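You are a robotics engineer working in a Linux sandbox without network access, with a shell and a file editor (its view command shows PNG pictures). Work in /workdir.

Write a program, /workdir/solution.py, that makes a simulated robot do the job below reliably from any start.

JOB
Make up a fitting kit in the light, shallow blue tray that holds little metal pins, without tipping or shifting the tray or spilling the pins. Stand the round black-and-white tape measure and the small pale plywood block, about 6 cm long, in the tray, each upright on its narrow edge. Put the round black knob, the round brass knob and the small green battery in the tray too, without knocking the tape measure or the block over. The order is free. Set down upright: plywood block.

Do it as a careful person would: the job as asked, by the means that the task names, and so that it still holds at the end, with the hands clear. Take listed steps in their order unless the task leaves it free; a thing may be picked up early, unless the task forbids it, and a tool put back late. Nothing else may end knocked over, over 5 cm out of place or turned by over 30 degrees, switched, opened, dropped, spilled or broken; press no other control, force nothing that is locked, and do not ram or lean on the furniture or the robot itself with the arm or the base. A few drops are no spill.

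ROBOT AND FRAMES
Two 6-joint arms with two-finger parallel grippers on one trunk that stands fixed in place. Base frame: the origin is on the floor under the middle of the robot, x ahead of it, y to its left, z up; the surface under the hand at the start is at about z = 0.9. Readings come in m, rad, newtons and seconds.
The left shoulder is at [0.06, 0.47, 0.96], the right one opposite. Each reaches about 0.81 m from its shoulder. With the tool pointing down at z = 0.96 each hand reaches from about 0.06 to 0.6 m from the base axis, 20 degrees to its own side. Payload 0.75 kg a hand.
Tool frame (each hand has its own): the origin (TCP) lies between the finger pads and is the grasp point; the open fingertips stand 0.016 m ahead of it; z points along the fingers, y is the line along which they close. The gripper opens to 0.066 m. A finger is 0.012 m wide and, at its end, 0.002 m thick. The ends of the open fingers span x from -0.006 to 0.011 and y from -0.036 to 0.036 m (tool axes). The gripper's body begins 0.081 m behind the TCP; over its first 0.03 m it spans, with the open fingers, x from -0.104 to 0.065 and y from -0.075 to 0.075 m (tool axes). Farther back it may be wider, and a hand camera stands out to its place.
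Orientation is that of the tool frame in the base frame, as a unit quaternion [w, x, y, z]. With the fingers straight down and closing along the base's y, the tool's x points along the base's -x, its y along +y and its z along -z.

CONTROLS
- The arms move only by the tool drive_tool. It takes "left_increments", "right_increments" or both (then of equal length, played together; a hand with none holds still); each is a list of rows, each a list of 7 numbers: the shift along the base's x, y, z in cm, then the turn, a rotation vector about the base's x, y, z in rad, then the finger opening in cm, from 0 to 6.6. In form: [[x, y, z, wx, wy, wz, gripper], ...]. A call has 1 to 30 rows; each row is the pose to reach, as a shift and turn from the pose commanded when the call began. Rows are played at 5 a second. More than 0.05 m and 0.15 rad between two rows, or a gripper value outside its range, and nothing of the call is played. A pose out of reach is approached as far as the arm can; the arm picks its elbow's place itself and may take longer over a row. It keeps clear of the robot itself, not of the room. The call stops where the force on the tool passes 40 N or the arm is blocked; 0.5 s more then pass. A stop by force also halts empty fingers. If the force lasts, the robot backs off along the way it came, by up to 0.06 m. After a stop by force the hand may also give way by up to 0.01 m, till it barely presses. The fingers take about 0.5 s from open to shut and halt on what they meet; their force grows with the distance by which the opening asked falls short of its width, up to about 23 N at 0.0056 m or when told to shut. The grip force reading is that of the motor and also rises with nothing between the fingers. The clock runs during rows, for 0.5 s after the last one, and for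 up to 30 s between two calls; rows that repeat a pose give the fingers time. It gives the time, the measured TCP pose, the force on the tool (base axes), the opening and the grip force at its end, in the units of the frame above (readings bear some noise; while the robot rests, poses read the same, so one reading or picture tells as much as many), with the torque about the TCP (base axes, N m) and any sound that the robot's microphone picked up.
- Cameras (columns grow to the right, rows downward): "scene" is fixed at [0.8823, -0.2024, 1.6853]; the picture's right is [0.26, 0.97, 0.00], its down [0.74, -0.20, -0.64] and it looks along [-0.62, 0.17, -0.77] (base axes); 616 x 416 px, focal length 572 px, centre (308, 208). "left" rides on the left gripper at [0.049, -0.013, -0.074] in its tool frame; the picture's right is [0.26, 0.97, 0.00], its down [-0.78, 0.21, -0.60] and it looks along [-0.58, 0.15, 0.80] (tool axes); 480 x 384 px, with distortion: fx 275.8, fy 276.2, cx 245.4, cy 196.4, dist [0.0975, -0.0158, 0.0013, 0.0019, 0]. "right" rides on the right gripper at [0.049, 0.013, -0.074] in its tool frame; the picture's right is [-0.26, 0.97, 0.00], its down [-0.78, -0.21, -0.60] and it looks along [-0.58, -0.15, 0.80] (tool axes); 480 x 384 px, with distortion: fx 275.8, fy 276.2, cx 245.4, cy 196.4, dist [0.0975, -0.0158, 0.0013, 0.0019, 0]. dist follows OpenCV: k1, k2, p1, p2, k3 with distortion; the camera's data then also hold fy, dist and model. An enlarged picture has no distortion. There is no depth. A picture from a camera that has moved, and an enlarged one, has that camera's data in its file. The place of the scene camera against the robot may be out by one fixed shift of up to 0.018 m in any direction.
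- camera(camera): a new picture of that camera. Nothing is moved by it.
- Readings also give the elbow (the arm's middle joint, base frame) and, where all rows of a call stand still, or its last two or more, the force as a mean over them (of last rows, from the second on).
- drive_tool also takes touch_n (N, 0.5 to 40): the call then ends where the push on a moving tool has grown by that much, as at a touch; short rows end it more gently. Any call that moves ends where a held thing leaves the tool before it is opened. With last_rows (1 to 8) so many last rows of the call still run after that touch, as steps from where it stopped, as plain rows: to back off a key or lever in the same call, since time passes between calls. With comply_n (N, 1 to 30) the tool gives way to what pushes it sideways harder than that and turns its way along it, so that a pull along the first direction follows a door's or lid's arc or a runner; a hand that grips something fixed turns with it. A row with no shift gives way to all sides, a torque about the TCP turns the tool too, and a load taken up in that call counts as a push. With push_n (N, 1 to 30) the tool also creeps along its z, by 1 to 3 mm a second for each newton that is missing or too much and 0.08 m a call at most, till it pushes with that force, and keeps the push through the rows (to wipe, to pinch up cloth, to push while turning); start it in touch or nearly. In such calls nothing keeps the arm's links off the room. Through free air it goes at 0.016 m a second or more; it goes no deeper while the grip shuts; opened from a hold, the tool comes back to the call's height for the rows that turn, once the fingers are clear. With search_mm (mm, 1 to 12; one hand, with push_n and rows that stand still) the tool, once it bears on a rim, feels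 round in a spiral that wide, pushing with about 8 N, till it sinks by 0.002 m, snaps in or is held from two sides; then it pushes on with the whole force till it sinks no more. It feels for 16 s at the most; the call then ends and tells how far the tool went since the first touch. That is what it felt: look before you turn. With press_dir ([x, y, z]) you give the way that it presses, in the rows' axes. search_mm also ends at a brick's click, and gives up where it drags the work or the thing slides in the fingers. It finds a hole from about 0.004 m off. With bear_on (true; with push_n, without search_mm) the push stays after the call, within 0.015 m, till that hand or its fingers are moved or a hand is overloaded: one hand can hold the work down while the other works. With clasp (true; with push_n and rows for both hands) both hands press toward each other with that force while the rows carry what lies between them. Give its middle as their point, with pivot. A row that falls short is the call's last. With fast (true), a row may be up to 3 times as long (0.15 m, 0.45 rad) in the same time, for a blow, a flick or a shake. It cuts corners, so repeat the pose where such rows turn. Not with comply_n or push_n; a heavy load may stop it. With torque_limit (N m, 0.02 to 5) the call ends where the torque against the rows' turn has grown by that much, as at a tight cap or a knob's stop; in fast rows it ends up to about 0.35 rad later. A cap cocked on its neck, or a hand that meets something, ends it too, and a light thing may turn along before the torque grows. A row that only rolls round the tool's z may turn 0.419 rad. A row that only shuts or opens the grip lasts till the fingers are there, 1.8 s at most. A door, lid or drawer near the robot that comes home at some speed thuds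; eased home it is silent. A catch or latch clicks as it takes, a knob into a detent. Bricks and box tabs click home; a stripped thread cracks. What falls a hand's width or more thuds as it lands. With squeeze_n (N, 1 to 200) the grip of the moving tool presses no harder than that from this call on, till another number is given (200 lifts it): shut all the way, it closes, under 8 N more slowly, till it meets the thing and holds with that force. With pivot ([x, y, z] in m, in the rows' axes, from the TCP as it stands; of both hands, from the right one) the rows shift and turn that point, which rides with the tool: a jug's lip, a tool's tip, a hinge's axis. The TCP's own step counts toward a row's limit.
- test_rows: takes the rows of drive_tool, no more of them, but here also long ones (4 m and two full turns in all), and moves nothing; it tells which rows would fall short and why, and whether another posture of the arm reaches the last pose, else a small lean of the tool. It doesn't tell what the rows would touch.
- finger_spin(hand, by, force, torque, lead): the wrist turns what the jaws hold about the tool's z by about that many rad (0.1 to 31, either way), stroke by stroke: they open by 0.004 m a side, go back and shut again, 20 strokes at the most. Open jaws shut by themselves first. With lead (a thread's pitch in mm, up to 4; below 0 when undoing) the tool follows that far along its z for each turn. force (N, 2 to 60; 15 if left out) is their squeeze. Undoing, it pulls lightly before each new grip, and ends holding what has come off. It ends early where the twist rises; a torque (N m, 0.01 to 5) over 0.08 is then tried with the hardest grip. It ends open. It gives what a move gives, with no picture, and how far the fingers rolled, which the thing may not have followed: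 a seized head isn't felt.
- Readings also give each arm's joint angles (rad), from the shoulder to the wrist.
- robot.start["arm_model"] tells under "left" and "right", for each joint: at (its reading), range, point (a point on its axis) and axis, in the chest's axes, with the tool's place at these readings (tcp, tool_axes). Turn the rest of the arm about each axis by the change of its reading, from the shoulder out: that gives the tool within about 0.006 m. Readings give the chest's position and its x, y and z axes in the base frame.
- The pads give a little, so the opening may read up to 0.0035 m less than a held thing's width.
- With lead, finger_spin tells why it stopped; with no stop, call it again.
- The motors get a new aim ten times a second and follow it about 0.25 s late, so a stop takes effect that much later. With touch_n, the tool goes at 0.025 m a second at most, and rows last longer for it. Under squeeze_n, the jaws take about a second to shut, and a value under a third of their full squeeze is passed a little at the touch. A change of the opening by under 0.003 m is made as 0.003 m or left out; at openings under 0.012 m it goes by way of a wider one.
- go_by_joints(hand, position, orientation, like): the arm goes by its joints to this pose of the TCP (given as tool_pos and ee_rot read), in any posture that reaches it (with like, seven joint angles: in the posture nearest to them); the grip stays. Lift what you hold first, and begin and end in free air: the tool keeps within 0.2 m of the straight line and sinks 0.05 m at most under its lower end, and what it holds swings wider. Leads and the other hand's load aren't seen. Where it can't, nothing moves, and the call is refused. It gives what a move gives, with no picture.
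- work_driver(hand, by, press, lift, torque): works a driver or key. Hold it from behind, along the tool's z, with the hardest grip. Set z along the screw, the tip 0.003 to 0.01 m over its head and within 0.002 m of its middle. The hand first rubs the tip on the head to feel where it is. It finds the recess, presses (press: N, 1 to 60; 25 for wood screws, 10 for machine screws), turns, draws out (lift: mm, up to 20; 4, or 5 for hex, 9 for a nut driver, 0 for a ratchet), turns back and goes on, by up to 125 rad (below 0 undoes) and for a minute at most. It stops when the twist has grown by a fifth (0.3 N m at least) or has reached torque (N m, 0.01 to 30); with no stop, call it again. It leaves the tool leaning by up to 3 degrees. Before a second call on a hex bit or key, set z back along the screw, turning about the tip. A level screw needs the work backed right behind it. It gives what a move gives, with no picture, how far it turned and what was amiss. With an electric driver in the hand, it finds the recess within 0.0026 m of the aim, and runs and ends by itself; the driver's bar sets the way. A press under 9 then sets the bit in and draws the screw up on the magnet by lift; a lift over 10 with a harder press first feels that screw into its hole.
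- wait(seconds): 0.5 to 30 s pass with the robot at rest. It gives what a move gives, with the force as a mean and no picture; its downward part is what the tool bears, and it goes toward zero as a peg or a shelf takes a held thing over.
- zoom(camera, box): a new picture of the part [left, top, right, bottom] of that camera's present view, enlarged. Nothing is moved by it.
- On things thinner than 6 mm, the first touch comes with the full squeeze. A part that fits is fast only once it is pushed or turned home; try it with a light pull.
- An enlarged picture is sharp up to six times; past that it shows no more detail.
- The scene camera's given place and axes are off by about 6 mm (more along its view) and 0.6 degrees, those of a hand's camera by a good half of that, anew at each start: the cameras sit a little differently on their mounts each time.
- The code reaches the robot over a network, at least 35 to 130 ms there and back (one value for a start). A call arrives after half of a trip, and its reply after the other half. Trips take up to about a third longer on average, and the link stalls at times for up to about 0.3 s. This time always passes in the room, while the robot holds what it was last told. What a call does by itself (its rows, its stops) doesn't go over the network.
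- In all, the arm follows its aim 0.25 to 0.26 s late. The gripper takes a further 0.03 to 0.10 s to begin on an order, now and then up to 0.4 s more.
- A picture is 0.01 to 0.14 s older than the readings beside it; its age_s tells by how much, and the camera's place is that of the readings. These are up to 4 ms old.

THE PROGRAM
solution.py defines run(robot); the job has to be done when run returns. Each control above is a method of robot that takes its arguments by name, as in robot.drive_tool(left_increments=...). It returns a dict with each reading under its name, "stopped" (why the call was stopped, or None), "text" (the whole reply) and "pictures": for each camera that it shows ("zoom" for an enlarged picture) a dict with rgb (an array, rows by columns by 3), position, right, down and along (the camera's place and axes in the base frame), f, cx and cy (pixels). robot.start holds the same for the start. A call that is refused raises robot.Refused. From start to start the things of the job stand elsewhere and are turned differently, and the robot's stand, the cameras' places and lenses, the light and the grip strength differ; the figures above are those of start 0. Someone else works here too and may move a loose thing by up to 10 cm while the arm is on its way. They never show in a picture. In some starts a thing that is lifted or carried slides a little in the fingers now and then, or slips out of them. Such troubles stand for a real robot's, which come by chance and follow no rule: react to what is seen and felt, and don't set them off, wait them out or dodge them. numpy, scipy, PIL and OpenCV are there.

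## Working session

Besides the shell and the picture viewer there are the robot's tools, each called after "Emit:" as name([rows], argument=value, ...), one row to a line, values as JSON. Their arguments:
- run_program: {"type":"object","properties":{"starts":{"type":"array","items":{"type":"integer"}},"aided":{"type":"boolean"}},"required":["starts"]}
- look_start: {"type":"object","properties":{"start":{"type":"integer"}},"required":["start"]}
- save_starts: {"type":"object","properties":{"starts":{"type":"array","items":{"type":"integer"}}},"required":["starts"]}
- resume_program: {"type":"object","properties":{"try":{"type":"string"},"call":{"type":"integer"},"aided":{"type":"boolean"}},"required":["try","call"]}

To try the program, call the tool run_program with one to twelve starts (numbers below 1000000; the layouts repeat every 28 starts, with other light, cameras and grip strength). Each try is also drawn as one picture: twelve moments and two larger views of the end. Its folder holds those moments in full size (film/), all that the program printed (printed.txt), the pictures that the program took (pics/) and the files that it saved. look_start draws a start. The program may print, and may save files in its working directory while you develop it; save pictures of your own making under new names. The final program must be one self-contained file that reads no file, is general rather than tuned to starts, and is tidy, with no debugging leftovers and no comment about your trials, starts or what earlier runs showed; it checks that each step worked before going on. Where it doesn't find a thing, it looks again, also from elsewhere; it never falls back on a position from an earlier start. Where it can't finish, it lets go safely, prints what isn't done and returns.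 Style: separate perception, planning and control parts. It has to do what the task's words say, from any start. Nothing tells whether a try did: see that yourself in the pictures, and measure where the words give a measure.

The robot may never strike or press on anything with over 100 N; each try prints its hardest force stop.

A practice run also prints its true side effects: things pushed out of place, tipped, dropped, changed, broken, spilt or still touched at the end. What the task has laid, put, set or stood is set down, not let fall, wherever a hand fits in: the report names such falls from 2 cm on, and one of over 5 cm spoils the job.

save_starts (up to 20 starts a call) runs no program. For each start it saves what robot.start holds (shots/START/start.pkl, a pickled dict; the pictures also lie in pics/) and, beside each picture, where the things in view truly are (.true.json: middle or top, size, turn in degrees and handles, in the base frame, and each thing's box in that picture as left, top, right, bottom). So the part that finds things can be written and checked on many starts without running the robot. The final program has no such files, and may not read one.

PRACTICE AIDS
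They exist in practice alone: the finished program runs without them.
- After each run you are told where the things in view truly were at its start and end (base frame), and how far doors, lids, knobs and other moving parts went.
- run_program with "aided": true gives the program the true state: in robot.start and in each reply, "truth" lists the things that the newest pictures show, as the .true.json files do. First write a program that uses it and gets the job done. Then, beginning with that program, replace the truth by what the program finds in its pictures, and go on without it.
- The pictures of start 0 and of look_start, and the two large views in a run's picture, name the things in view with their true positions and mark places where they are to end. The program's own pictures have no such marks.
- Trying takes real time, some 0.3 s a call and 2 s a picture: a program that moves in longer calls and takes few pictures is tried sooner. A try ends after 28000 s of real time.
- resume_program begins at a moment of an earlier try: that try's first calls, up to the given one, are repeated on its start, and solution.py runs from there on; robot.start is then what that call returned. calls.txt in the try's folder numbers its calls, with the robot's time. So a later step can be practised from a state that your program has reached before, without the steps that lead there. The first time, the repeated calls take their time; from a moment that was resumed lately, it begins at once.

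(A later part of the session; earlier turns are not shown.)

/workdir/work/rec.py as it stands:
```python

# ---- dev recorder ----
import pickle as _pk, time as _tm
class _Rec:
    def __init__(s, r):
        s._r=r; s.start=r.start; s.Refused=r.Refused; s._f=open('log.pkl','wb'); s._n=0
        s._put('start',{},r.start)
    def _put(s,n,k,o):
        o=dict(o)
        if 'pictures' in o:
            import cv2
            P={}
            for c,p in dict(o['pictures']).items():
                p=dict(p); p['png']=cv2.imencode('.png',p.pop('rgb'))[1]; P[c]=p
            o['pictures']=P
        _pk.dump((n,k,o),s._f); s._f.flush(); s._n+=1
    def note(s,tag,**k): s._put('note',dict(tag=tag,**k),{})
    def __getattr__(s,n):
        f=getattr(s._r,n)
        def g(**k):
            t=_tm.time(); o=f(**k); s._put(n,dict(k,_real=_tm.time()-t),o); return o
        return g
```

View /workdir/runs/021_start311/film.png

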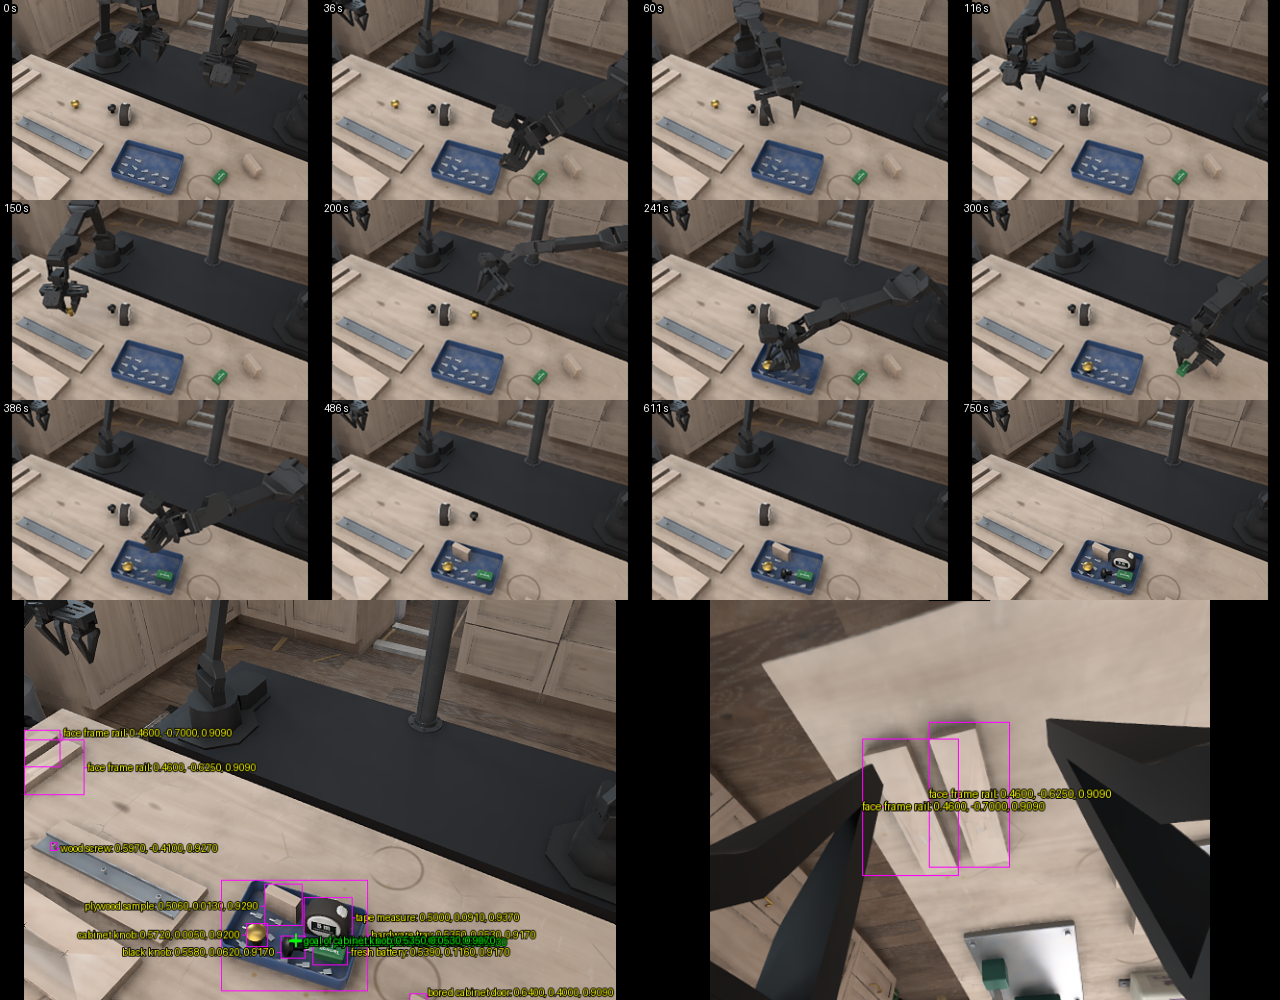

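Emit:
run_program(starts=[317,318,319,320,321,322,323,324,325,326,327,328])

```text
start 317: the program ran to its end; ended at 552 s after 387 calls; force stops 0; side effects: none; picture: runs/022_start317/film.png
truly, at the start (base frame, m): tape measure middle [0.391, -0.246, 0.933], turned 101.0 degrees; hardware tray top [0.509, 0.053, 0.903], turned -97.0 degrees; plywood sample middle [0.393, 0.18, 0.925], turned -17.0 degrees; fresh battery middle [0.418, 0.311, 0.908], turned 75.0 degrees; hardware tray middle [0.509, 0.053, 0.917], turned -95.0 degrees; black knob middle [0.332, -0.159, 0.916], turned -42.0 degrees; cabinet knob middle [0.477, -0.33, 0.916], turned -177.0 degrees; shelf pin middle [0.472, 0.099, 0.906], turned -102.0 degrees; shelf pin middle [0.467, 0.064, 0.906], turned -82.0 degrees; shelf pin middle [0.476, 0.133, 0.906], turned -120.0 degrees; shelf pin middle [0.463, 0.03, 0.906], turned -79.0 degrees; shelf pin middle [0.458, -0.004, 0.906], turned -69.0 degrees; shelf pin middle [0.499, 0.095, 0.906], turned -123.0 degrees; shelf pin middle [0.495, 0.061, 0.906], turned -72.0 degrees; shelf pin middle [0.504, 0.129, 0.906], turned -98.0 degrees; shelf pin middle [0.49, 0.026, 0.906], turned -72.0 degrees
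truly, at the end (base frame, m): tape measure middle [0.528, 0.006, 0.937], turned 72.0 degrees; hardware tray top [0.509, 0.053, 0.903], turned -98.0 degrees; plywood sample middle [0.535, 0.066, 0.929], turned 84.0 degrees; fresh battery middle [0.496, 0.106, 0.917], turned -1.0 degrees; hardware tray middle [0.509, 0.053, 0.917], turned -96.0 degrees; black knob middle [0.552, 0.107, 0.92], turned 43.0 degrees; cabinet knob middle [0.476, 0.043, 0.92], turned -16.0 degrees; face frame rail middle [0.46, -0.625, 0.909], turned -90.0 degrees; face frame rail middle [0.46, -0.7, 0.909], turned -90.0 degrees; bored cabinet door middle [0.64, 0.4, 0.909], turned -90.0 degrees
truly, parts that move: wood screw slides from 0 (shut) to 14 (open) mm: 0 at the start, 0 to 0 on the way, 0 at the end
The kit is complete.

start 318: the program ran to its end; ended at 507 s after 368 calls; force stops 0; side effects: none; picture: runs/022_start318/film.png
truly, at the start (base frame, m): tape measure middle [0.443, -0.215, 0.933], turned 37.0 degrees; hardware tray top [0.429, 0.011, 0.903], turned 167.0 degrees; plywood sample middle [0.442, 0.174, 0.925], turned 118.0 degrees; fresh battery middle [0.327, 0.282, 0.908], turned -117.0 degrees; hardware tray middle [0.429, 0.011, 0.917], turned 169.0 degrees; black knob middle [0.325, -0.239, 0.916], turned 125.0 degrees; cabinet knob middle [0.445, -0.431, 0.916], turned -169.0 degrees; shelf pin middle [0.371, 0.04, 0.906], turned 168.0 degrees; shelf pin middle [0.377, 0.067, 0.906], turned -165.0 degrees; shelf pin middle [0.404, 0.032, 0.906], turned -168.0 degrees; shelf pin middle [0.411, 0.059, 0.906], turned -175.0 degrees; shelf pin middle [0.438, 0.024, 0.906], turned -167.0 degrees; shelf pin middle [0.444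, 0.052, 0.906], turned -177.0 degrees; shelf pin middle [0.472, 0.016, 0.906], turned 141.0 degrees; shelf pin middle [0.465, -0.011, 0.906], turned 164.0 degrees; shelf pin middle [0.478, 0.044, 0.906], turned 162.0 degrees
truly, at the end (base frame, m): tape measure middle [0.411, -0.011, 0.937], turned -9.0 degrees; hardware tray top [0.43, 0.012, 0.903], turned 167.0 degrees; plywood sample middle [0.36, 0.0, 0.929], turned -10.0 degrees; fresh battery middle [0.409, 0.04, 0.917], turned -99.0 degrees; hardware tray middle [0.43, 0.012, 0.917], turned 169.0 degrees; black knob middle [0.474, -0.032, 0.92], turned 162.0 degrees; cabinet knob middle [0.488, 0.028, 0.92], turned -84.0 degrees; small drawer front middle [0.4, 0.69, 0.909], turned 180.0 degrees; face frame rail middle [0.46, -0.725, 0.909], turned -90.0 degrees; face frame rail middle [0.46, -0.8, 0.909], turned -90.0 degrees; wood screw middle [0.597, -0.51, 0.927], slid to 0.0 (shut 0.0, open 0.014); oak block middle [0.62, 0.69, 0.932], turned -180.0 degrees; wood screw middle [0.595, -0.39, 0.927], slid to 0.0 (shut 0.0, open 0.014); drawer side middle [0.595, -0.39, 0.913], turned 91.0 degrees
truly, parts that move: wood screw slides from 0 (shut) to 14 (open) mm: 0 at the start, 0 to 0 on the way, 0 at the end
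Setback: the tape measure slipped out of the fingers.
The kit is complete.

start 319: the program ran to its end; ended at 509 s after 359 calls; force stops 0; side effects: none; picture: runs/022_start319/film.png
truly, at the start (base frame, m): tape measure middle [0.517, -0.113, 0.933], turned 91.0 degrees; hardware tray top [0.39, 0.01, 0.903], turned -91.0 degrees; plywood sample middle [0.397, 0.204, 0.925], turned 98.0 degrees; fresh battery middle [0.498, 0.366, 0.908], turned -123.0 degrees; hardware tray middle [0.39, 0.01, 0.917], turned -89.0 degrees; black knob middle [0.277, -0.115, 0.916], turned -32.0 degrees; cabinet knob middle [0.403, -0.372, 0.916], turned -153.0 degrees; shelf pin middle [0.349, 0.086, 0.906], turned -114.0 degrees; shelf pin middle [0.348, 0.051, 0.906], turned -96.0 degrees; shelf pin middle [0.377, 0.085, 0.906], turned -92.0 degrees; shelf pin middle [0.347, 0.017, 0.906], turned -75.0 degrees; shelf pin middle [0.376, 0.051, 0.906], turned -117.0 degrees; shelf pin middle [0.375, 0.016, 0.906], turned -65.0 degrees; shelf pin middle [0.405, 0.084, 0.906], turned -93.0 degrees; shelf pin middle [0.346, -0.018, 0.906], turned -73.0 degrees; shelf pin middle [0.404, 0.05, 0.906], turned -94.0 degrees
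truly, at the end (base frame, m): tape measure middle [0.415, -0.038, 0.937], turned 91.0 degrees; plywood sample middle [0.425, 0.075, 0.929], turned -178.0 degrees; fresh battery middle [0.379, 0.067, 0.917], turned 91.0 degrees; hardware tray middle [0.392, 0.012, 0.917], turned -89.0 degrees; black knob middle [0.419, 0.024, 0.917], turned -146.0 degrees; cabinet knob middle [0.36, -0.037, 0.92], turned -167.0 degrees; small drawer front middle [0.4, 0.74, 0.909], turned 180.0 degrees; face frame rail middle [0.46, -0.675, 0.909], turned -90.0 degrees; face frame rail middle [0.46, -0.75, 0.909], turned -90.0 degrees; wood screw middle [0.597, -0.46, 0.927], slid to 0.0 (shut 0.0, open 0.014); oak block middle [0.62, 0.74, 0.932], turned -180.0 degrees; wood screw middle [0.595, -0.34, 0.927], slid to 0.0 (shut 0.0, open 0.014); drawer side middle [0.595, -0.34, 0.913], turned 91.0 degrees
truly, parts that move: wood screw slides from 0 (shut) to 14 (open) mm: 0 at the start, 0 to 0 on the way, 0 at the end
Setback: the black knob is no longer where it was.
The kit is complete.

start 320: the program ran to its end; ended at 454 s after 328 calls; force stops 0; side effects: none; picture: runs/022_start320/film.png
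truly, at the start (base frame, m): tape measure middle [0.48, -0.188, 0.933], turned -100.0 degrees; hardware tray top [0.365, 0.028, 0.903], turned -171.0 degrees; plywood sample middle [0.472, 0.208, 0.925], turned 15.0 degrees; fresh battery middle [0.381, 0.369, 0.908], turned 180.0 degrees; hardware tray middle [0.365, 0.028, 0.917], turned -169.0 degrees; black knob middle [0.502, -0.092, 0.916], turned -46.0 degrees; cabinet knob middle [0.454, -0.283, 0.916], turned 50.0 degrees; shelf pin middle [0.296, 0.061, 0.906], turned -143.0 degrees; shelf pin middle [0.33, 0.066, 0.906], turned -153.0 degrees; shelf pin middle [0.3, 0.033, 0.906], turned -170.0 degrees; shelf pin middle [0.334, 0.039, 0.906], turned -146.0 degrees; shelf pin middle [0.364, 0.071, 0.906], turned -156.0 degrees; shelf pin middle [0.368, 0.044, 0.906], turned -146.0 degrees; shelf pin middle [0.398, 0.076, 0.906], turned -176.0 degrees; shelf pin middle [0.403, 0.049, 0.906], turned 163.0 degrees; shelf pin middle [0.407, 0.021, 0.906], turned -175.0 degrees
truly, at the end (base frame, m): tape measure middle [0.323, 0.0, 0.937], turned -167.0 degrees; hardware tray top [0.365, 0.03, 0.903], turned -172.0 degrees; plywood sample middle [0.426, 0.001, 0.929], turned 96.0 degrees; fresh battery middle [0.412, 0.052, 0.917], turned 126.0 degrees; hardware tray middle [0.365, 0.03, 0.917], turned -170.0 degrees; black knob middle [0.312, 0.051, 0.92], turned 83.0 degrees; cabinet knob middle [0.378, 0.026, 0.92], turned 71.0 degrees; face frame rail middle [0.46, -0.675, 0.909], turned -90.0 degrees; small drawer front middle [0.4, 0.74, 0.909], turned 180.0 degrees; face frame rail middle [0.46, -0.75, 0.909], turned -90.0 degrees; wood screw middle [0.597, -0.46, 0.927], slid to 0.0 (shut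 0.0, open 0.014); oak block middle [0.62, 0.74, 0.932], turned -180.0 degrees; wood screw middle [0.595, -0.34, 0.927], slid to 0.0 (shut 0.0, open 0.014); drawer side middle [0.595, -0.34, 0.913], turned 91.0 degrees
truly, parts that move: wood screw slides from 0 (shut) to 14 (open) mm: 0 at the start, 0 to 0 on the way, 0 at the end
The kit is complete.

start 321: the program ran to its end; ended at 493 s after 339 calls; force stops 0; side effects: none; picture: runs/022_start321/film.png
truly, at the start (base frame, m): tape measure middle [0.524, -0.152, 0.933], turned 20.0 degrees; hardware tray top [0.515, -0.002, 0.903], turned -160.0 degrees; plywood sample middle [0.392, 0.221, 0.925], turned -76.0 degrees; fresh battery middle [0.326, 0.335, 0.908], turned -88.0 degrees; hardware tray middle [0.515, -0.002, 0.917], turned -158.0 degrees; black knob middle [0.307, -0.059, 0.916], turned 86.0 degrees; cabinet knob middle [0.406, -0.327, 0.916], turned -112.0 degrees; shelf pin middle [0.441, 0.017, 0.906], turned -132.0 degrees; shelf pin middle [0.45, -0.009, 0.906], turned -158.0 degrees; shelf pin middle [0.473, 0.029, 0.906], turned -142.0 degrees; face frame rail middle [0.46, -0.725, 0.909], turned -90.0 degrees; shelf pin middle [0.483, 0.002, 0.906], turned -134.0 degrees; shelf pin middle [0.506, 0.04, 0.906], turned -144.0 degrees; face frame rail middle [0.46, -0.8, 0.909], turned -90.0 degrees; shelf pin middle [0.515, 0.014, 0.906], turned -134.0 degrees; shelf pin middle [0.538, 0.052, 0.906], turned -165.0 degrees
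truly, at the end (base frame, m): tape measure middle [0.479, -0.039, 0.937], turned 29.0 degrees; hardware tray top [0.516, -0.001, 0.903], turned -160.0 degrees; plywood sample middle [0.538, -0.019, 0.929], turned -142.0 degrees; fresh battery middle [0.547, 0.026, 0.917], turned -59.0 degrees; hardware tray middle [0.516, -0.001, 0.917], turned -158.0 degrees; black knob middle [0.58, -0.013, 0.92], turned 141.0 degrees; cabinet knob middle [0.459, 0.01, 0.92], turned -57.0 degrees; face frame rail middle [0.46, -0.725, 0.909], turned -90.0 degrees; face frame rail middle [0.46, -0.8, 0.909], turned -90.0 degrees; wood screw middle [0.597, -0.51, 0.927], slid to 0.0 (shut 0.0, open 0.014); wood screw middle [0.595, -0.39, 0.927], slid to 0.0 (shut 0.0, open 0.014); drawer side middle [0.595, -0.39, 0.913], turned 91.0 degrees
truly, parts that move: wood screw slides from 0 (shut) to 14 (open) mm: 0 at the start, 0 to 0 on the way, 0 at the end
The kit is complete.

start 322: the program ran to its end; ended at 487 s after 376 calls; force stops 0; side effects: none; picture: runs/022_start322/film.png
truly, at the start (base frame, m): tape measure middle [0.331, -0.272, 0.933], turned 39.0 degrees; hardware tray top [0.393, -0.119, 0.903], turned 168.0 degrees; plywood sample middle [0.478, 0.187, 0.925], turned -151.0 degrees; fresh battery middle [0.347, 0.194, 0.908], turned -59.0 degrees; hardware tray middle [0.393, -0.119, 0.917], turned 170.0 degrees; black knob middle [0.406, -0.328, 0.916], turned 158.0 degrees; cabinet knob middle [0.445, -0.407, 0.916], turned -149.0 degrees; shelf pin middle [0.334, -0.091, 0.906], turned 170.0 degrees; shelf pin middle [0.368, -0.098, 0.906], turned -166.0 degrees; shelf pin middle [0.402, -0.105, 0.906], turned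 -166.0 degrees; shelf pin middle [0.435, -0.112, 0.906], turned 143.0 degrees; shelf pin middle [0.34, -0.064, 0.906], turned -164.0 degrees; shelf pin middle [0.374, -0.071, 0.906], turned -173.0 degrees; shelf pin middle [0.407, -0.078, 0.906], turned -176.0 degrees; small drawer front middle [0.4, 0.69, 0.909], turned -180.0 degrees; shelf pin middle [0.441, -0.085, 0.906], turned 164.0 degrees
truly, at the end (base frame, m): tape measure middle [0.338, -0.133, 0.937], turned -9.0 degrees; hardware tray top [0.393, -0.119, 0.903], turned 168.0 degrees; plywood sample middle [0.408, -0.154, 0.929], turned -131.0 degrees; fresh battery middle [0.433, -0.128, 0.916], turned 141.0 degrees; hardware tray middle [0.393, -0.119, 0.917], turned 170.0 degrees; black knob middle [0.353, -0.077, 0.92], turned 18.0 degrees; cabinet knob middle [0.457, -0.102, 0.92], turned -109.0 degrees; face frame rail middle [0.46, -0.725, 0.909], turned -90.0 degrees; face frame rail middle [0.46, -0.8, 0.909], turned -90.0 degrees; wood screw middle [0.597, -0.51, 0.927], slid to 0.0 (shut 0.0, open 0.014); wood screw middle [0.595, -0.39, 0.927], slid to 0.0 (shut 0.0, open 0.014); drawer side middle [0.595, -0.39, 0.913], turned 91.0 degrees
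truly, parts that move: wood screw slides from 0 (shut) to 14 (open) mm: 0 at the start, 0 to 0 on the way, 0 at the end
The kit is complete.

start 323: the program ran to its end; ended at 554 s after 383 calls; force stops 0; side effects: none; picture: runs/022_start323/film.png
truly, at the start (base frame, m): tape measure middle [0.454, -0.268, 0.933], turned -20.0 degrees; hardware tray top [0.476, -0.084, 0.903], turned -173.0 degrees; plywood sample middle [0.59, 0.172, 0.925], turned 112.0 degrees; fresh battery middle [0.567, 0.371, 0.908], turned -91.0 degrees; hardware tray middle [0.476, -0.084, 0.917], turned -171.0 degrees; black knob middle [0.452, -0.336, 0.916], turned -84.0 degrees; cabinet knob middle [0.582, -0.364, 0.916], turned -162.0 degrees; shelf pin middle [0.408, -0.049, 0.906], turned -145.0 degrees; shelf pin middle [0.411, -0.077, 0.906], turned -171.0 degrees; shelf pin middle [0.442, -0.045, 0.906], turned -154.0 degrees; shelf pin middle [0.446, -0.073, 0.906], turned -147.0 degrees; shelf pin middle [0.476, -0.04, 0.906], turned -157.0 degrees; shelf pin middle [0.48, -0.068, 0.906], turned -147.0 degrees; shelf pin middle [0.51, -0.036, 0.906], turned -177.0 degrees; shelf pin middle [0.514, -0.064, 0.906], turned 162.0 degrees; shelf pin middle [0.545, -0.032, 0.906], turned 165.0 degrees
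truly, at the end (base frame, m): tape measure middle [0.435, -0.118, 0.937], turned -170.0 degrees; hardware tray top [0.478, -0.083, 0.903], turned -173.0 degrees; plywood sample middle [0.539, -0.107, 0.929], turned -84.0 degrees; fresh battery middle [0.424, -0.072, 0.917], turned -81.0 degrees; hardware tray middle [0.478, -0.083, 0.917], turned -171.0 degrees; black knob middle [0.526, -0.048, 0.92], turned -73.0 degrees; cabinet knob middle [0.49, -0.086, 0.92], turned 112.0 degrees; face frame rail middle [0.56, -0.725, 0.909], turned -90.0 degrees; face frame rail middle [0.56, -0.8, 0.909], turned -90.0 degrees; wood screw middle [0.697, -0.51, 0.927], slid to 0.0 (shut 0.0, open 0.014)
truly, parts that move: wood screw slides from 0 (shut) to 14 (open) mm: 0 at the start, 0 to 0 on the way, 0 at the end
The kit is complete.

start 324: the program ran to its end; ended at 686 s after 488 calls; force stops 0; side effects: ply sample tipped; picture: runs/022_start324/film.png
truly, at the start (base frame, m): tape measure middle [0.583, -0.267, 0.933], turned 91.0 degrees; hardware tray top [0.52, 0.048, 0.903], turned -108.0 degrees; plywood sample middle [0.544, 0.238, 0.925], turned -27.0 degrees; fresh battery middle [0.567, 0.355, 0.908], turned -125.0 degrees; hardware tray middle [0.52, 0.048, 0.917], turned -106.0 degrees; black knob middle [0.519, -0.232, 0.916], turned 89.0 degrees; cabinet knob middle [0.416, -0.237, 0.916], turned -113.0 degrees; shelf pin middle [0.47, 0.034, 0.906], turned -90.0 degrees; shelf pin middle [0.481, 0.067, 0.906], turned -92.0 degrees; shelf pin middle [0.459, 0.001, 0.906], turned -80.0 degrees; shelf pin middle [0.492, 0.1, 0.906], turned -113.0 degrees; shelf pin middle [0.503, 0.132, 0.906], turned -131.0 degrees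; shelf pin middle [0.497, 0.025, 0.906], turned -83.0 degrees; shelf pin middle [0.508, 0.058, 0.906], turned -82.0 degrees; shelf pin middle [0.486, -0.007, 0.906], turned -107.0 degrees; shelf pin middle [0.518, 0.091, 0.906], turned -134.0 degrees
truly, at the end (base frame, m): tape measure middle [0.535, -0.007, 0.937], turned 68.0 degrees; hardware tray top [0.52, 0.048, 0.903], turned -108.0 degrees; plywood sample middle [0.572, 0.078, 0.929], turned -13.0 degrees; fresh battery middle [0.509, 0.105, 0.917], turned 164.0 degrees; hardware tray middle [0.52, 0.048, 0.917], turned -106.0 degrees; black knob middle [0.486, -0.009, 0.925], turned -152.0 degrees; cabinet knob middle [0.53, 0.057, 0.92], turned -176.0 degrees; face frame rail middle [0.56, -0.675, 0.909], turned -90.0 degrees; face frame rail middle [0.56, -0.75, 0.909], turned -90.0 degrees
truly, parts that move: wood screw slides from 0 (shut) to 14 (open) mm: 0 at the start, 0 to 0 on the way, 0 at the end
Setback: the fingers met something on their way to the plywood block.
The kit is complete.

start 325: the program ran to its end; ended at 493 s after 354 calls; force stops 0; side effects: none; picture: runs/022_start325/film.png
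truly, at the start (base frame, m): tape measure middle [0.367, -0.152, 0.933], turned -82.0 degrees; hardware tray top [0.407, 0.104, 0.903], turned 173.0 degrees; plywood sample middle [0.457, 0.233, 0.925], turned -107.0 degrees; fresh battery middle [0.497, 0.424, 0.908], turned -162.0 degrees; hardware tray middle [0.407, 0.104, 0.917], turned 175.0 degrees; black knob middle [0.364, -0.232, 0.916], turned 33.0 degrees; cabinet knob middle [0.524, -0.338, 0.916], turned -141.0 degrees; shelf pin middle [0.346, 0.127, 0.906], turned 174.0 degrees; shelf pin middle [0.35, 0.155, 0.906], turned -159.0 degrees; shelf pin middle [0.38, 0.123, 0.906], turned -162.0 degrees; shelf pin middle [0.384, 0.15, 0.906], turned -169.0 degrees; shelf pin middle [0.415, 0.118, 0.906], turned -161.0 degrees; shelf pin middle [0.418, 0.146, 0.906], turned -171.0 degrees; shelf pin middle [0.445, 0.086, 0.906], turned 170.0 degrees; shelf pin middle [0.449, 0.114, 0.906], turned 147.0 degrees; shelf pin middle [0.452, 0.142, 0.906], turned 168.0 degrees
truly, at the end (base frame, m): tape measure middle [0.351, 0.088, 0.937], turned -6.0 degrees; plywood sample middle [0.462, 0.066, 0.929], turned -99.0 degrees; fresh battery middle [0.462, 0.112, 0.917], turned -180.0 degrees; hardware tray middle [0.407, 0.105, 0.917], turned 175.0 degrees; black knob middle [0.41, 0.086, 0.92], turned -62.0 degrees; cabinet knob middle [0.367, 0.139, 0.92], turned -101.0 degrees; small drawer front middle [0.45, 0.74, 0.909], turned -180.0 degrees; face frame rail middle [0.51, -0.675, 0.909], turned -90.0 degrees; face frame rail middle [0.51, -0.75, 0.909], turned -90.0 degrees; wood screw middle [0.647, -0.46, 0.927], slid to 0.0 (shut 0.0, open 0.014); oak block middle [0.67, 0.74, 0.932],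 turned -180.0 degrees
truly, parts that move: wood screw slides from 0 (shut) to 14 (open) mm: 0 at the start, 0 to 0 on the way, 0 at the end
Setback: the black knob is no longer where it was.
The kit is complete.

start 326: the program ran to its end; ended at 525 s after 339 calls; force stops 0; side effects: none; picture: runs/022_start326/film.png
truly, at the start (base frame, m): tape measure middle [0.436, -0.166, 0.933], turned -118.0 degrees; hardware tray top [0.466, 0.0, 0.903], turned 9.0 degrees; plywood sample middle [0.516, 0.144, 0.925], turned 28.0 degrees; fresh battery middle [0.405, 0.259, 0.908], turned -7.0 degrees; hardware tray middle [0.466, 0.0, 0.917], turned 11.0 degrees; black knob middle [0.311, -0.228, 0.916], turned -74.0 degrees; cabinet knob middle [0.371, -0.336, 0.916], turned 143.0 degrees; shelf pin middle [0.39, 0.001, 0.906], turned 7.0 degrees; shelf pin middle [0.394, -0.026, 0.906], turned 8.0 degrees; shelf pin middle [0.399, -0.054, 0.906], turned -13.0 degrees; shelf pin middle [0.424, 0.007, 0.906], turned 6.0 degrees; shelf pin middle [0.429, -0.021, 0.906], turned -17.0 degrees; shelf pin middle [0.433, -0.049, 0.906], turned 4.0 degrees; shelf pin middle [0.463, -0.016, 0.906], turned 35.0 degrees; shelf pin middle [0.467, -0.043, 0.906], turned 25.0 degrees; shelf pin middle [0.497, -0.01, 0.906], turned 35.0 degrees
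truly, at the end (base frame, m): tape measure middle [0.506, 0.036, 0.937], turned -160.0 degrees; hardware tray top [0.467, 0.001, 0.903], turned 9.0 degrees; plywood sample middle [0.413, 0.023, 0.929], turned 100.0 degrees; fresh battery middle [0.526, -0.016, 0.917], turned -34.0 degrees; hardware tray middle [0.467, 0.001, 0.917], turned 11.0 degrees; black knob middle [0.446, -0.004, 0.92], turned -112.0 degrees; cabinet knob middle [0.421, -0.031, 0.92], turned 4.0 degrees; face frame rail middle [0.46, -0.675, 0.909], turned -90.0 degrees; face frame rail middle [0.46, -0.75, 0.909], turned -90.0 degrees; wood screw middle [0.597, -0.46, 0.927], slid to 0.0 (shut 0.0, open 0.014); drawer side middle [0.595, -0.34, 0.913], turned 91.0 degrees
truly, parts that move: wood screw slides from 0 (shut) to 14 (open) mm: 0 at the start, 0 to 0 on the way, 0 at the end
The kit is complete.

start 327: the program ran to its end; ended at 542 s after 363 calls; force stops 0; side effects: none; picture: runs/022_start327/film.png
truly, at the start (base frame, m): tape measure middle [0.468, -0.356, 0.933], turned 100.0 degrees; hardware tray top [0.541, -0.034, 0.903], turned -20.0 degrees; plywood sample middle [0.531, 0.121, 0.925], turned -168.0 degrees; fresh battery middle [0.519, 0.357, 0.908], turned 19.0 degrees; hardware tray middle [0.541, -0.034, 0.917], turned -18.0 degrees; black knob middle [0.412, -0.271, 0.916], turned 158.0 degrees; cabinet knob middle [0.447, -0.188, 0.916], turned -56.0 degrees; shelf pin middle [0.475, 0.004, 0.906], turned -22.0 degrees; shelf pin middle [0.466, -0.022, 0.906], turned -21.0 degrees; shelf pin middle [0.508, -0.008, 0.906], turned -23.0 degrees; shelf pin middle [0.498, -0.034, 0.906], turned -46.0 degrees; shelf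 pin middle [0.53, -0.046, 0.906], turned 6.0 degrees; shelf pin middle [0.553, -0.084, 0.906], turned -2.0 degrees; shelf pin middle [0.563, -0.058, 0.906], turned 5.0 degrees; shelf pin middle [0.586, -0.096, 0.906], turned 8.0 degrees; shelf pin middle [0.595, -0.07, 0.906], turned -19.0 degrees
truly, at the end (base frame, m): tape measure middle [0.587, -0.025, 0.937], turned -178.0 degrees; hardware tray top [0.542, -0.033, 0.903], turned -20.0 degrees; plywood sample middle [0.512, 0.014, 0.929], turned -110.0 degrees; fresh battery middle [0.504, -0.019, 0.916], turned -24.0 degrees; hardware tray middle [0.542, -0.033, 0.917], turned -18.0 degrees; black knob middle [0.546, -0.067, 0.92], turned -16.0 degrees; cabinet knob middle [0.479, -0.043, 0.92], turned -14.0 degrees; small drawer front middle [0.45, 0.69, 0.909], turned 180.0 degrees; face frame rail middle [0.51, -0.725, 0.909], turned -90.0 degrees; face frame rail middle [0.51, -0.8, 0.909], turned -90.0 degrees; wood screw middle [0.647, -0.51, 0.927], slid to 0.0 (shut 0.0, open 0.014); oak block middle [0.67, 0.69, 0.932], turned -180.0 degrees
truly, parts that move: wood screw slides from 0 (shut) to 14 (open) mm: 0 at the start, 0 to 0 on the way, 0 at the end
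Setback: the black knob is no longer where it was.
The kit is complete.

start 328: the program ran to its end; ended at 528 s after 381 calls; force stops 0; side effects: none; picture: runs/022_start328/film.png
truly, at the start (base frame, m): tape measure middle [0.515, -0.068, 0.933], turned -166.0 degrees; hardware tray top [0.411, 0.109, 0.903], turned 15.0 degrees; plywood sample middle [0.413, 0.288, 0.925], turned -118.0 degrees; fresh battery middle [0.517, 0.404, 0.908], turned -128.0 degrees; hardware tray middle [0.411, 0.109, 0.917], turned 17.0 degrees; black knob middle [0.338, -0.106, 0.916], turned 164.0 degrees; cabinet knob middle [0.499, -0.279, 0.916], turned 76.0 degrees; shelf pin middle [0.335, 0.102, 0.906], turned 13.0 degrees; shelf pin middle [0.369, 0.111, 0.906], turned 12.0 degrees; shelf pin middle [0.35, 0.048, 0.906], turned -7.0 degrees; shelf pin middle [0.343, 0.075, 0.906], turned 15.0 degrees; shelf pin middle [0.376, 0.084, 0.906], turned -10.0 degrees; shelf pin middle [0.384, 0.057, 0.906], turned 11.0 degrees; shelf pin middle [0.443, 0.102, 0.906], turned 41.0 degrees; shelf pin middle [0.476, 0.111, 0.906], turned 17.0 degrees; shelf pin middle [0.483, 0.084, 0.906], turned 43.0 degrees
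truly, at the end (base frame, m): tape measure middle [0.454, 0.144, 0.937], turned 18.0 degrees; plywood sample middle [0.367, 0.137, 0.929], turned -73.0 degrees; fresh battery middle [0.367, 0.082, 0.917], turned 154.0 degrees; hardware tray middle [0.412, 0.109, 0.917], turned 17.0 degrees; black knob middle [0.47, 0.09, 0.92], turned 163.0 degrees; cabinet knob middle [0.399, 0.112, 0.92], turned 74.0 degrees; face frame rail middle [0.51, -0.625, 0.909], turned -90.0 degrees; face frame rail middle [0.51, -0.7, 0.909], turned -90.0 degrees
truly, parts that move: wood screw slides from 0 (shut) to 14 (open) mm: 0 at the start, 0 to 0 on the way, 0 at the end
The kit is complete.
```

View /workdir/runs/022_start324/film.png

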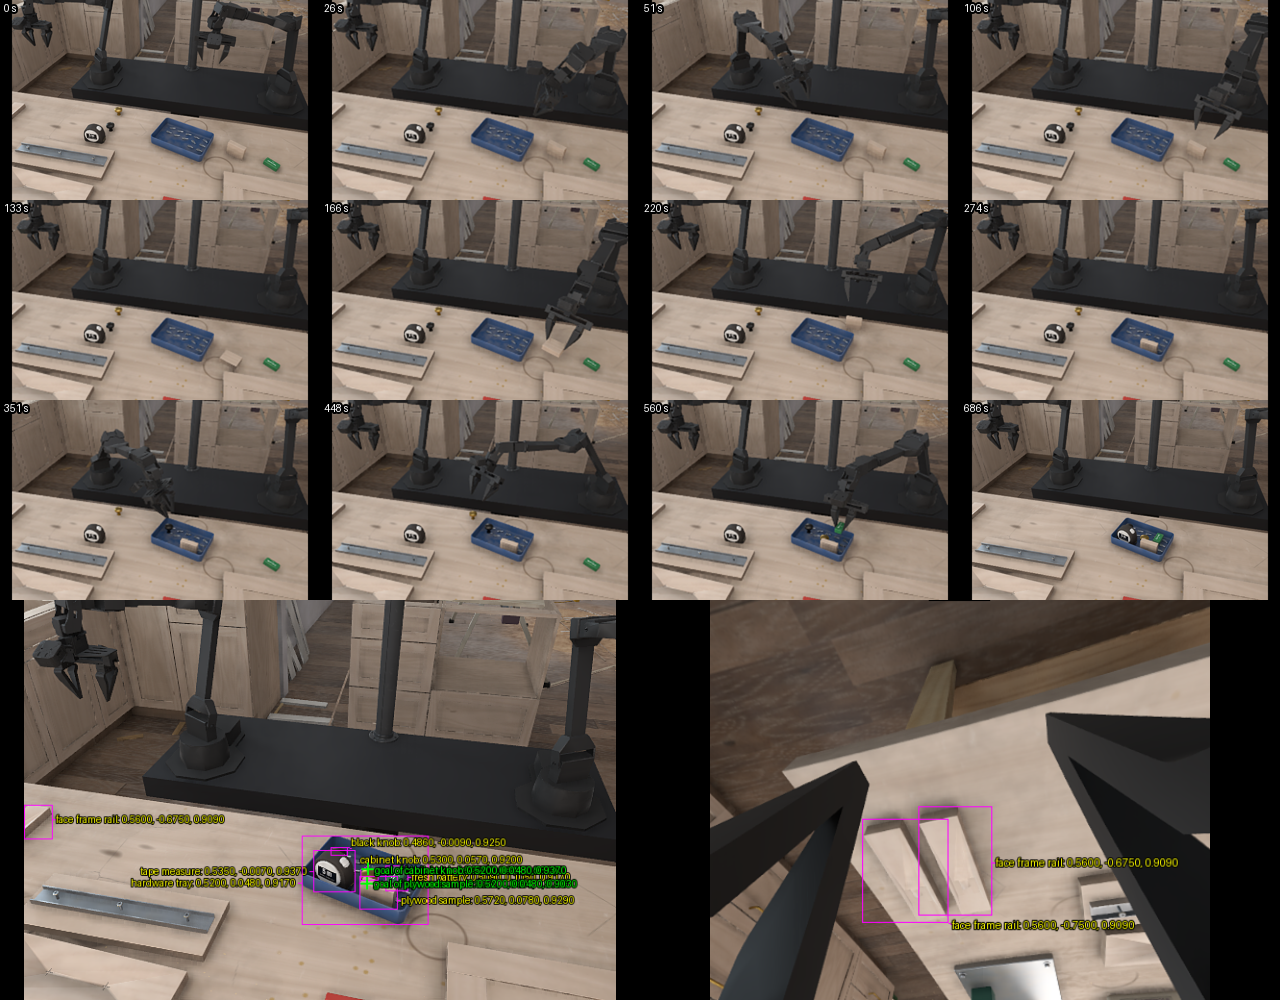

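```bash
cd /workdir && ls runs/022_start324 && ls runs/022_start324/pics | wc -l && cat runs/022_start324/printed.txt && wc -l src/*.py && cat build.sh && ls work
```

```text
calls.txt
film
film.png
pics
printed.txt
solution.py
586
Setback: the fingers met something on their way to the plywood block.
The kit is complete.
   194 src/00_head.py
   232 src/10_shapes.py
   299 src/20_view.py
   133 src/30_survey.py
   311 src/40_lookout.py
   435 src/50_plan.py
   166 src/60_arm.py
   202 src/70_job.py
  1972 total
#!/bin/sh
cd /workdir
if [ "$1" = final ]; then cat src/*.py > solution.py; else cat src/*.py work/rec.py work/dev.py $1 > solution.py; fi
python -m py_compile solution.py; wc -l solution.py
a.png
ana.py
arm0.py
b.png
b.txt
c.png
carve.py
common.py
crowd.py
ctl.py
d1.py
d2.pkl
d2.py
d3.pkl
d3.py
d4.py
d5.py
d6.py
dev.py
drop.py
ds
ds.py
e1.py
e2.py
e3.py
e30.py
e31.py
e32.py
e33.py
e34.py
e4.py
e5.py
e6.py
e7.py
e8.py
e9.py
ed.py
err.pkl
err1.py
err2.py
err3.py
err4.py
err5.py
ex1.py
ex2.py
ex3.py
ex4.py
f1.py
f2.py
f3.py
final_v1.py
final_v2.py
final_v3.py
final_v4.py
fingerfit.py
g1.py
grips.py
kin.py
lag.pkl
lagfit.py
lean.py
lib.py
loads.py
m0.png
m1.png
m2.png
mkds.py
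mkviews.py
o1.txt
o2.txt
p.png
p1.png
pics.py
pinmap.pkl
pins.png
plantest.py
pm.py
pnp.py
pt2.py
pt3.py
pt4.py
pt5.py
pt6.py
pt7.py
pt8.py
q1.py
q2.py
q3.py
q4.py
q5.py
q6.pkl
q6.py
q7.py
q8.py
q9.py
rec.py
replay.py
s1.py
s2.py
s3.py
s4.py
s5.py
s6.py
s6a.pkl
s6b.pkl
s7.py
sag.py
shapefit.py
shapefit2.py
shapefit3.py
shapefit4.py
sheet.py
slides.py
src_v1
src_v2
src_v3
src_v4
src_v5
src_v6
src_v7
summ.py
t1.py
t2.py
t3.py
topple.py
unused.py
v1.py
v2.py
views.pkl
views2.pkl
world.py
```

```bash
cd /workdir && awk 'NR>=60 && NR<=110' runs/022_start324/calls.txt | cut -c1-220; ls runs/022_start324/pics | sed -n 60,200p | grep png | tr '\n' ' '
```

```text
60 70.8 s zoom
61 71.1 s zoom
62 71.4 s zoom
63 105.8 s drive_tool
64 105.9 s camera
65 106.0 s zoom
66 106.1 s zoom
67 106.4 s zoom
68 106.9 s zoom
69 107.0 s zoom
70 107.1 s zoom
71 109.5 s drive_tool
72 109.6 s camera
73 109.7 s zoom
74 111.4 s zoom
75 111.8 s zoom
76 112.5 s zoom
77 113.2 s zoom
78 113.9 s zoom
79 114.7 s zoom
80 116.2 s drive_tool
81 118.2 s drive_tool
82 120.7 s drive_tool
83 123.0 s drive_tool
84 126.0 s drive_tool
85 130.6 s drive_tool
86 130.7 s zoom
87 130.8 s zoom
88 131.1 s zoom
89 131.2 s zoom
90 132.1 s zoom
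91 132.5 s zoom
92 132.7 s zoom
93 132.8 s zoom
94 133.0 s zoom
95 133.3 s zoom
96 133.6 s zoom
97 140.8 s drive_tool
98 140.8 s camera
99 140.9 s zoom
100 141.1 s zoom
101 141.3 s zoom
102 141.8 s zoom
103 141.9 s zoom
104 142.1 s zoom
105 144.6 s drive_tool
106 144.7 s camera
107 144.9 s zoom
108 146.2 s zoom
109 146.8 s zoom
110 147.3 s zoom
039_zoom.png 041_left.png 042_zoom.png 047_right.png 048_zoom.png 050_right.png 051_zoom.png 054_right.png 055_zoom.png 057_right.png 058_zoom.png 061_right.png 062_zoom.png 065_zoom.png 066_zoom.png 067_zoom.png 068_zoom.png 069_zoom.png 070_zoom.png 071_zoom.png 072_zoom.png 073_zoom.png 076_left.png 077_zoom.png 078_zoom.png 079_zoom.png 080_zoom.png 081_zoom.png 082_zoom.png 084_left.png 085_zoom.png 086_zoom.png 088_zoom.png 089_zoom.png 090_zoom.png 091_zoom.png 092_zoom.png 101_zoom.png 102_zoom.png 103_zoom.png 104_zoom.png 105_zoom.png 106_zoom.png 107_zoom.png 108_zoom.png 110_zoom.png 111_zoom.png 112_zoom.png 115_left.png 116_zoom.png 117_zoom.png 118_zoom.png 119_zoom.png 120_zoom.png 121_zoom.png 123_left.png 124_zoom.png 125_zoom.png 126_zoom.png 127_zoom.png 128_zoom.png 129_zoom.png 131_zoom.png 140_zoom.png 141_left.png 147_zoom.png 148_left.png 149_left.png 150_zoom.png 151_zoom.png 152_zoom.png 
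```

```bash
cd /workdir && cat src/70_job.py
```

```text
# ======================================================================================
# Control, part 2: the job.
# ======================================================================================

TRAVEL_SPEED, CARRY_SPEED, CLOSE_SPEED, TOUCH_SPEED = 0.16, 0.12, 0.05, 0.02
TRIES_PER_THING = 7


@contextmanager
def carrying_on():
    """Report a setback, and go on after the block in which it came."""
    try:
        yield
    except Setback as setback:
        print(f"Setback: {setback}.")


class Job:
    def __init__(self, robot):
        self.survey = Survey(robot.start)
        self.arms = {hand: Arm(robot, self.survey, hand) for hand in HANDS}
        self.lookout = Lookout(robot, self.survey, self.arms)
        self.planner = Planner(self.survey, self.lookout)

    def done(self, thing):
        return self.lookout.in_tray(thing) and thing.stay.confirmed and (thing.stands or not thing.must_stand)

    def travel(self, arm, goal):
        """Rise and go across to the goal, or to just above it if something is that high."""
        points = hand_points(arm.hand, arm.width)
        if arm.load:
            points = np.vstack([points, transform(arm.load_pose, np.vstack([arm.load.shape.ground_plan(), arm.load.shape.corners[::3]]))])
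        path = plan_path(self.survey, arm.hand, arm.pose, goal, points, self.lookout.resting(), RIM_HEIGHT if arm.load else TALLEST)
        if path is None:
            raise Setback(f"the {arm.hand} arm has no clear way")
        if path[0, 2, 3] > arm.pose[2, 3] + 2 * MM:
            arm.go(path[0], CLOSE_SPEED)
        arm.follow(path[1:], CARRY_SPEED if arm.load else TRAVEL_SPEED)

    def park(self, arm):
        side = np.sign(arm.kinematics.shoulder[1])
        self.travel(arm, make_pose(arm.kinematics.shoulder + [0.24, side * 0.13, 0.16], tool_axes(0, 0)))
        if arm.opening < FULL_OPENING:
            arm.set_opening(FULL_OPENING)

    def calibrate(self, arm):
        """Look at the tray from several sides, to learn the arm's errors and where the pins lie."""
        tray, views = self.lookout.tray, []
        for _ in range(5):
            poses = viewing_poses(self.survey, arm.hand, tray.middle)
            poses = [pose for pose in poses if all(length((pose @ self.survey.mounts[arm.hand] - view.pose)[:3, 3]) > 0.04 for view in views)]
            if poses:
                with carrying_on():
                    self.travel(arm, most_telling(self.survey, arm.hand, np.array(poses), tray, self.lookout.pins))
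                views.append(self.lookout.hand_view(arm.hand))
                self.lookout.track(tray, views[-1])
        for view in views:
            self.lookout.confirm(tray, view, may_have_moved=False)
        self.park(arm)

    def look_by_hand(self, thing, centre, level):
        """Look for the thing around the centre with the hands' cameras, from either side."""
        for arm in sorted(self.arms.values(), key=lambda arm: length(centre - arm.kinematics.shoulder)):
            poses = viewing_poses(self.survey, arm.hand, centre)
            seen = False
            for side in (-1, 1) if len(poses) else ():
                eyes = (poses @ self.survey.mounts[arm.hand])[:, :3, 3] - centre
                turns = wrapped(yaw_of(poses) - bearing(centre - arm.kinematics.shoulder))
                with carrying_on():
                    self.travel(arm, poses[np.argmax(eyes[:, 2] / length(eyes) ** 2 + 0.7 * side * turns)])
                view = self.lookout.hand_view(arm.hand)
                seen = (thing.stay and self.lookout.confirm(thing, view)) or self.lookout.search(thing, [(view, centre)], WORK_SPAN, level)
                if seen:
                    break
            self.park(arm)
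            if seen:
                return True
        return False

    def find(self, things, level=False):
        """Look for those that aren't accounted for: near their last place, then all over the bench."""
        for thing in things:
            if thing.stay and not thing.stay.confirmed:
                self.look_by_hand(thing, np.append(thing.pose[:2, 3], BENCH_Z), level)
        for thing in self.lookout.search_bench([thing for thing in things if not (thing.stay and thing.stay.confirmed)], level):
            any(self.look_by_hand(thing, centre, level) for centre in WORK_AREA)

    def pick(self, transfer):
        thing, grip, arm = transfer.thing, transfer.grip, self.arms[transfer.grip.hand]
        self.travel(arm, transfer.source @ grip.backed_off())
        if moved := self.lookout.track_all(arm.hand):
            raise Setback(f"the {moved[0].name} is no longer where it was")
        arm.go(transfer.source @ grip.backed_off(), CLOSE_SPEED)
        if not self.lookout.track(thing, self.lookout.hand_view(arm.hand), closely=True):
            raise Setback(f"the {thing.name} is no longer where it was")
        source = transfer.source
        arm.set_opening(grip.opening + 4 * MM)
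        arm.settle(source @ grip.backed_off(0.8))
        for share, speed in ((0.2, CLOSE_SPEED), (0, TOUCH_SPEED)):
            if not arm.descend(source @ grip.backed_off(share), speed, 6 * MM):
                raise Setback(f"the fingers met something on their way to the {thing.name}")
        arm.settle(source @ grip.pose)
        arm.set_opening(0)
        if abs(arm.width - grip.width) > 10 * MM:
            arm.set_opening(grip.opening)
            raise Setback(f"the fingers missed the {thing.name}")
        arm.load, arm.load_width = thing, arm.width
        arm.load_pose = shifted(inverse(grip.pose), (inverse(arm.pose) @ source @ grip.pose)[:3, 3] * [1, 0, 1])
        thing.shape, thing.stay = grip.shape, None
        arm.go(shifted(arm.pose, HOVER * UP), CLOSE_SPEED)
        self.lookout.track_load(arm)

    def landing(self, arm, transfer):
        pose = self.planner.landing(transfer, arm.load_pose)
        if pose is None:
            raise Setback(f"there is no room to set the {transfer.thing.name} down")
        return pose

    def place(self, transfer):
        arm, tray = self.arms[transfer.grip.hand], self.lookout.tray
        tray_before = tray.pose
        self.travel(arm, self.landing(arm, transfer))
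        self.lookout.track_load(arm)
        self.lookout.track_all(arm.hand)
        if transfer.into_tray:
            target = tray.pose @ inverse(tray_before) @ transfer.target
            transfer = replace(transfer, target=level_pose(target[:3, 3], yaw_of(target)))
        goal = self.landing(arm, transfer)
        if length((goal - arm.pose)[:2, 3]) > 10 * MM:
            self.travel(arm, goal)
        arm.settle(shifted(goal, (arm.pose[2, 3] - goal[2, 3] - 8 * MM) * UP))
        if not arm.descend(shifted(goal, 11 * MM * UP), CLOSE_SPEED, 8 * MM):
            raise Setback(f"the {transfer.thing.name} met something on its way down")
        self.lookout.track_load(arm)
        goal = self.landing(arm, transfer)
        arm.settle(shifted(goal, 5 * MM * UP))
        arm.touch_down(goal, 12 * MM)
        self.release(arm)

    def release(self, arm):
        thing, pose = arm.load, arm.pose @ arm.load_pose
        floor = BENCH_Z + FLOOR_HEIGHT * self.lookout.over_tray(thing, pose)
        self.lookout.expect(thing, level_pose([*pose[:2, 3], np.clip(pose[2, 3], floor, floor + PIN_HEIGHT)], yaw_of(pose)))
        arm.let_go(arm.load_width + 2 * SIDE_PLAY + 2 * MM)
        arm.go(shifted(arm.pose, 25 * MM * UP), CLOSE_SPEED)

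    def unload(self, transfer):
        """The last resort: lower the load onto whatever is under it."""
        arm = self.arms[transfer.grip.hand]
        with carrying_on():
            arm.touch_down(shifted(arm.pose, -6 * MM * UP), (arm.pose @ arm.load_pose)[2, 3] - BENCH_Z + 6 * MM)
        self.release(arm)

    def carry_out(self, transfer):
        """Pick and place. What can't be placed goes back to where it came from."""
        arm, source = self.arms[transfer.grip.hand], transfer.source
        way_back = replace(transfer, target=level_pose(source[:3, 3], yaw_of(source)), into_tray=self.lookout.in_tray(transfer.thing))
        with carrying_on():
            self.pick(transfer)
        for step, way in ((self.place, transfer), (self.place, transfer), (self.place, way_back), (self.unload, transfer)):
            with carrying_on():
                if arm.load and not arm.slipped:
                    step(way)
        if arm.load:
            self.release(arm)
        self.park(arm)

    def work(self):
        lookout = self.lookout
        for arm in self.arms.values():
            self.park(arm)
        lookout.search_bench([lookout.tray, *lookout.things], level=True)
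        self.find([lookout.tray])
        if not lookout.tray.stay:
            raise Setback("the tray is nowhere to be seen")
        for arm in self.arms.values():
            self.calibrate(arm)
        self.find(lookout.things, level=True)
        self.find(lookout.things)
        tries = dict.fromkeys(lookout.resting(), TRIES_PER_THING)
        while True:
            lookout.track_all()
            self.find([thing for thing in tries if tries[thing]])
            for thing in tries:
                tries[thing] *= thing.stay.confirmed
            lookout.map_bench()
            placed = [thing for thing in tries if tries[thing] and self.done(thing)]
            transfer = self.planner.next_transfer([thing for thing in tries if tries[thing] and thing not in placed], placed)
            if transfer is None:
                return
            tries[transfer.thing] -= 1
            self.carry_out(transfer)


def run(robot):
    job = Job(robot)
    with carrying_on():
        job.work()
    left_over = [thing.name for thing in job.lookout.things if not (job.lookout.tray.stay and job.done(thing))]
    print(f"Not done: {', '.join(left_over)}." if left_over else "The kit is complete.")
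```

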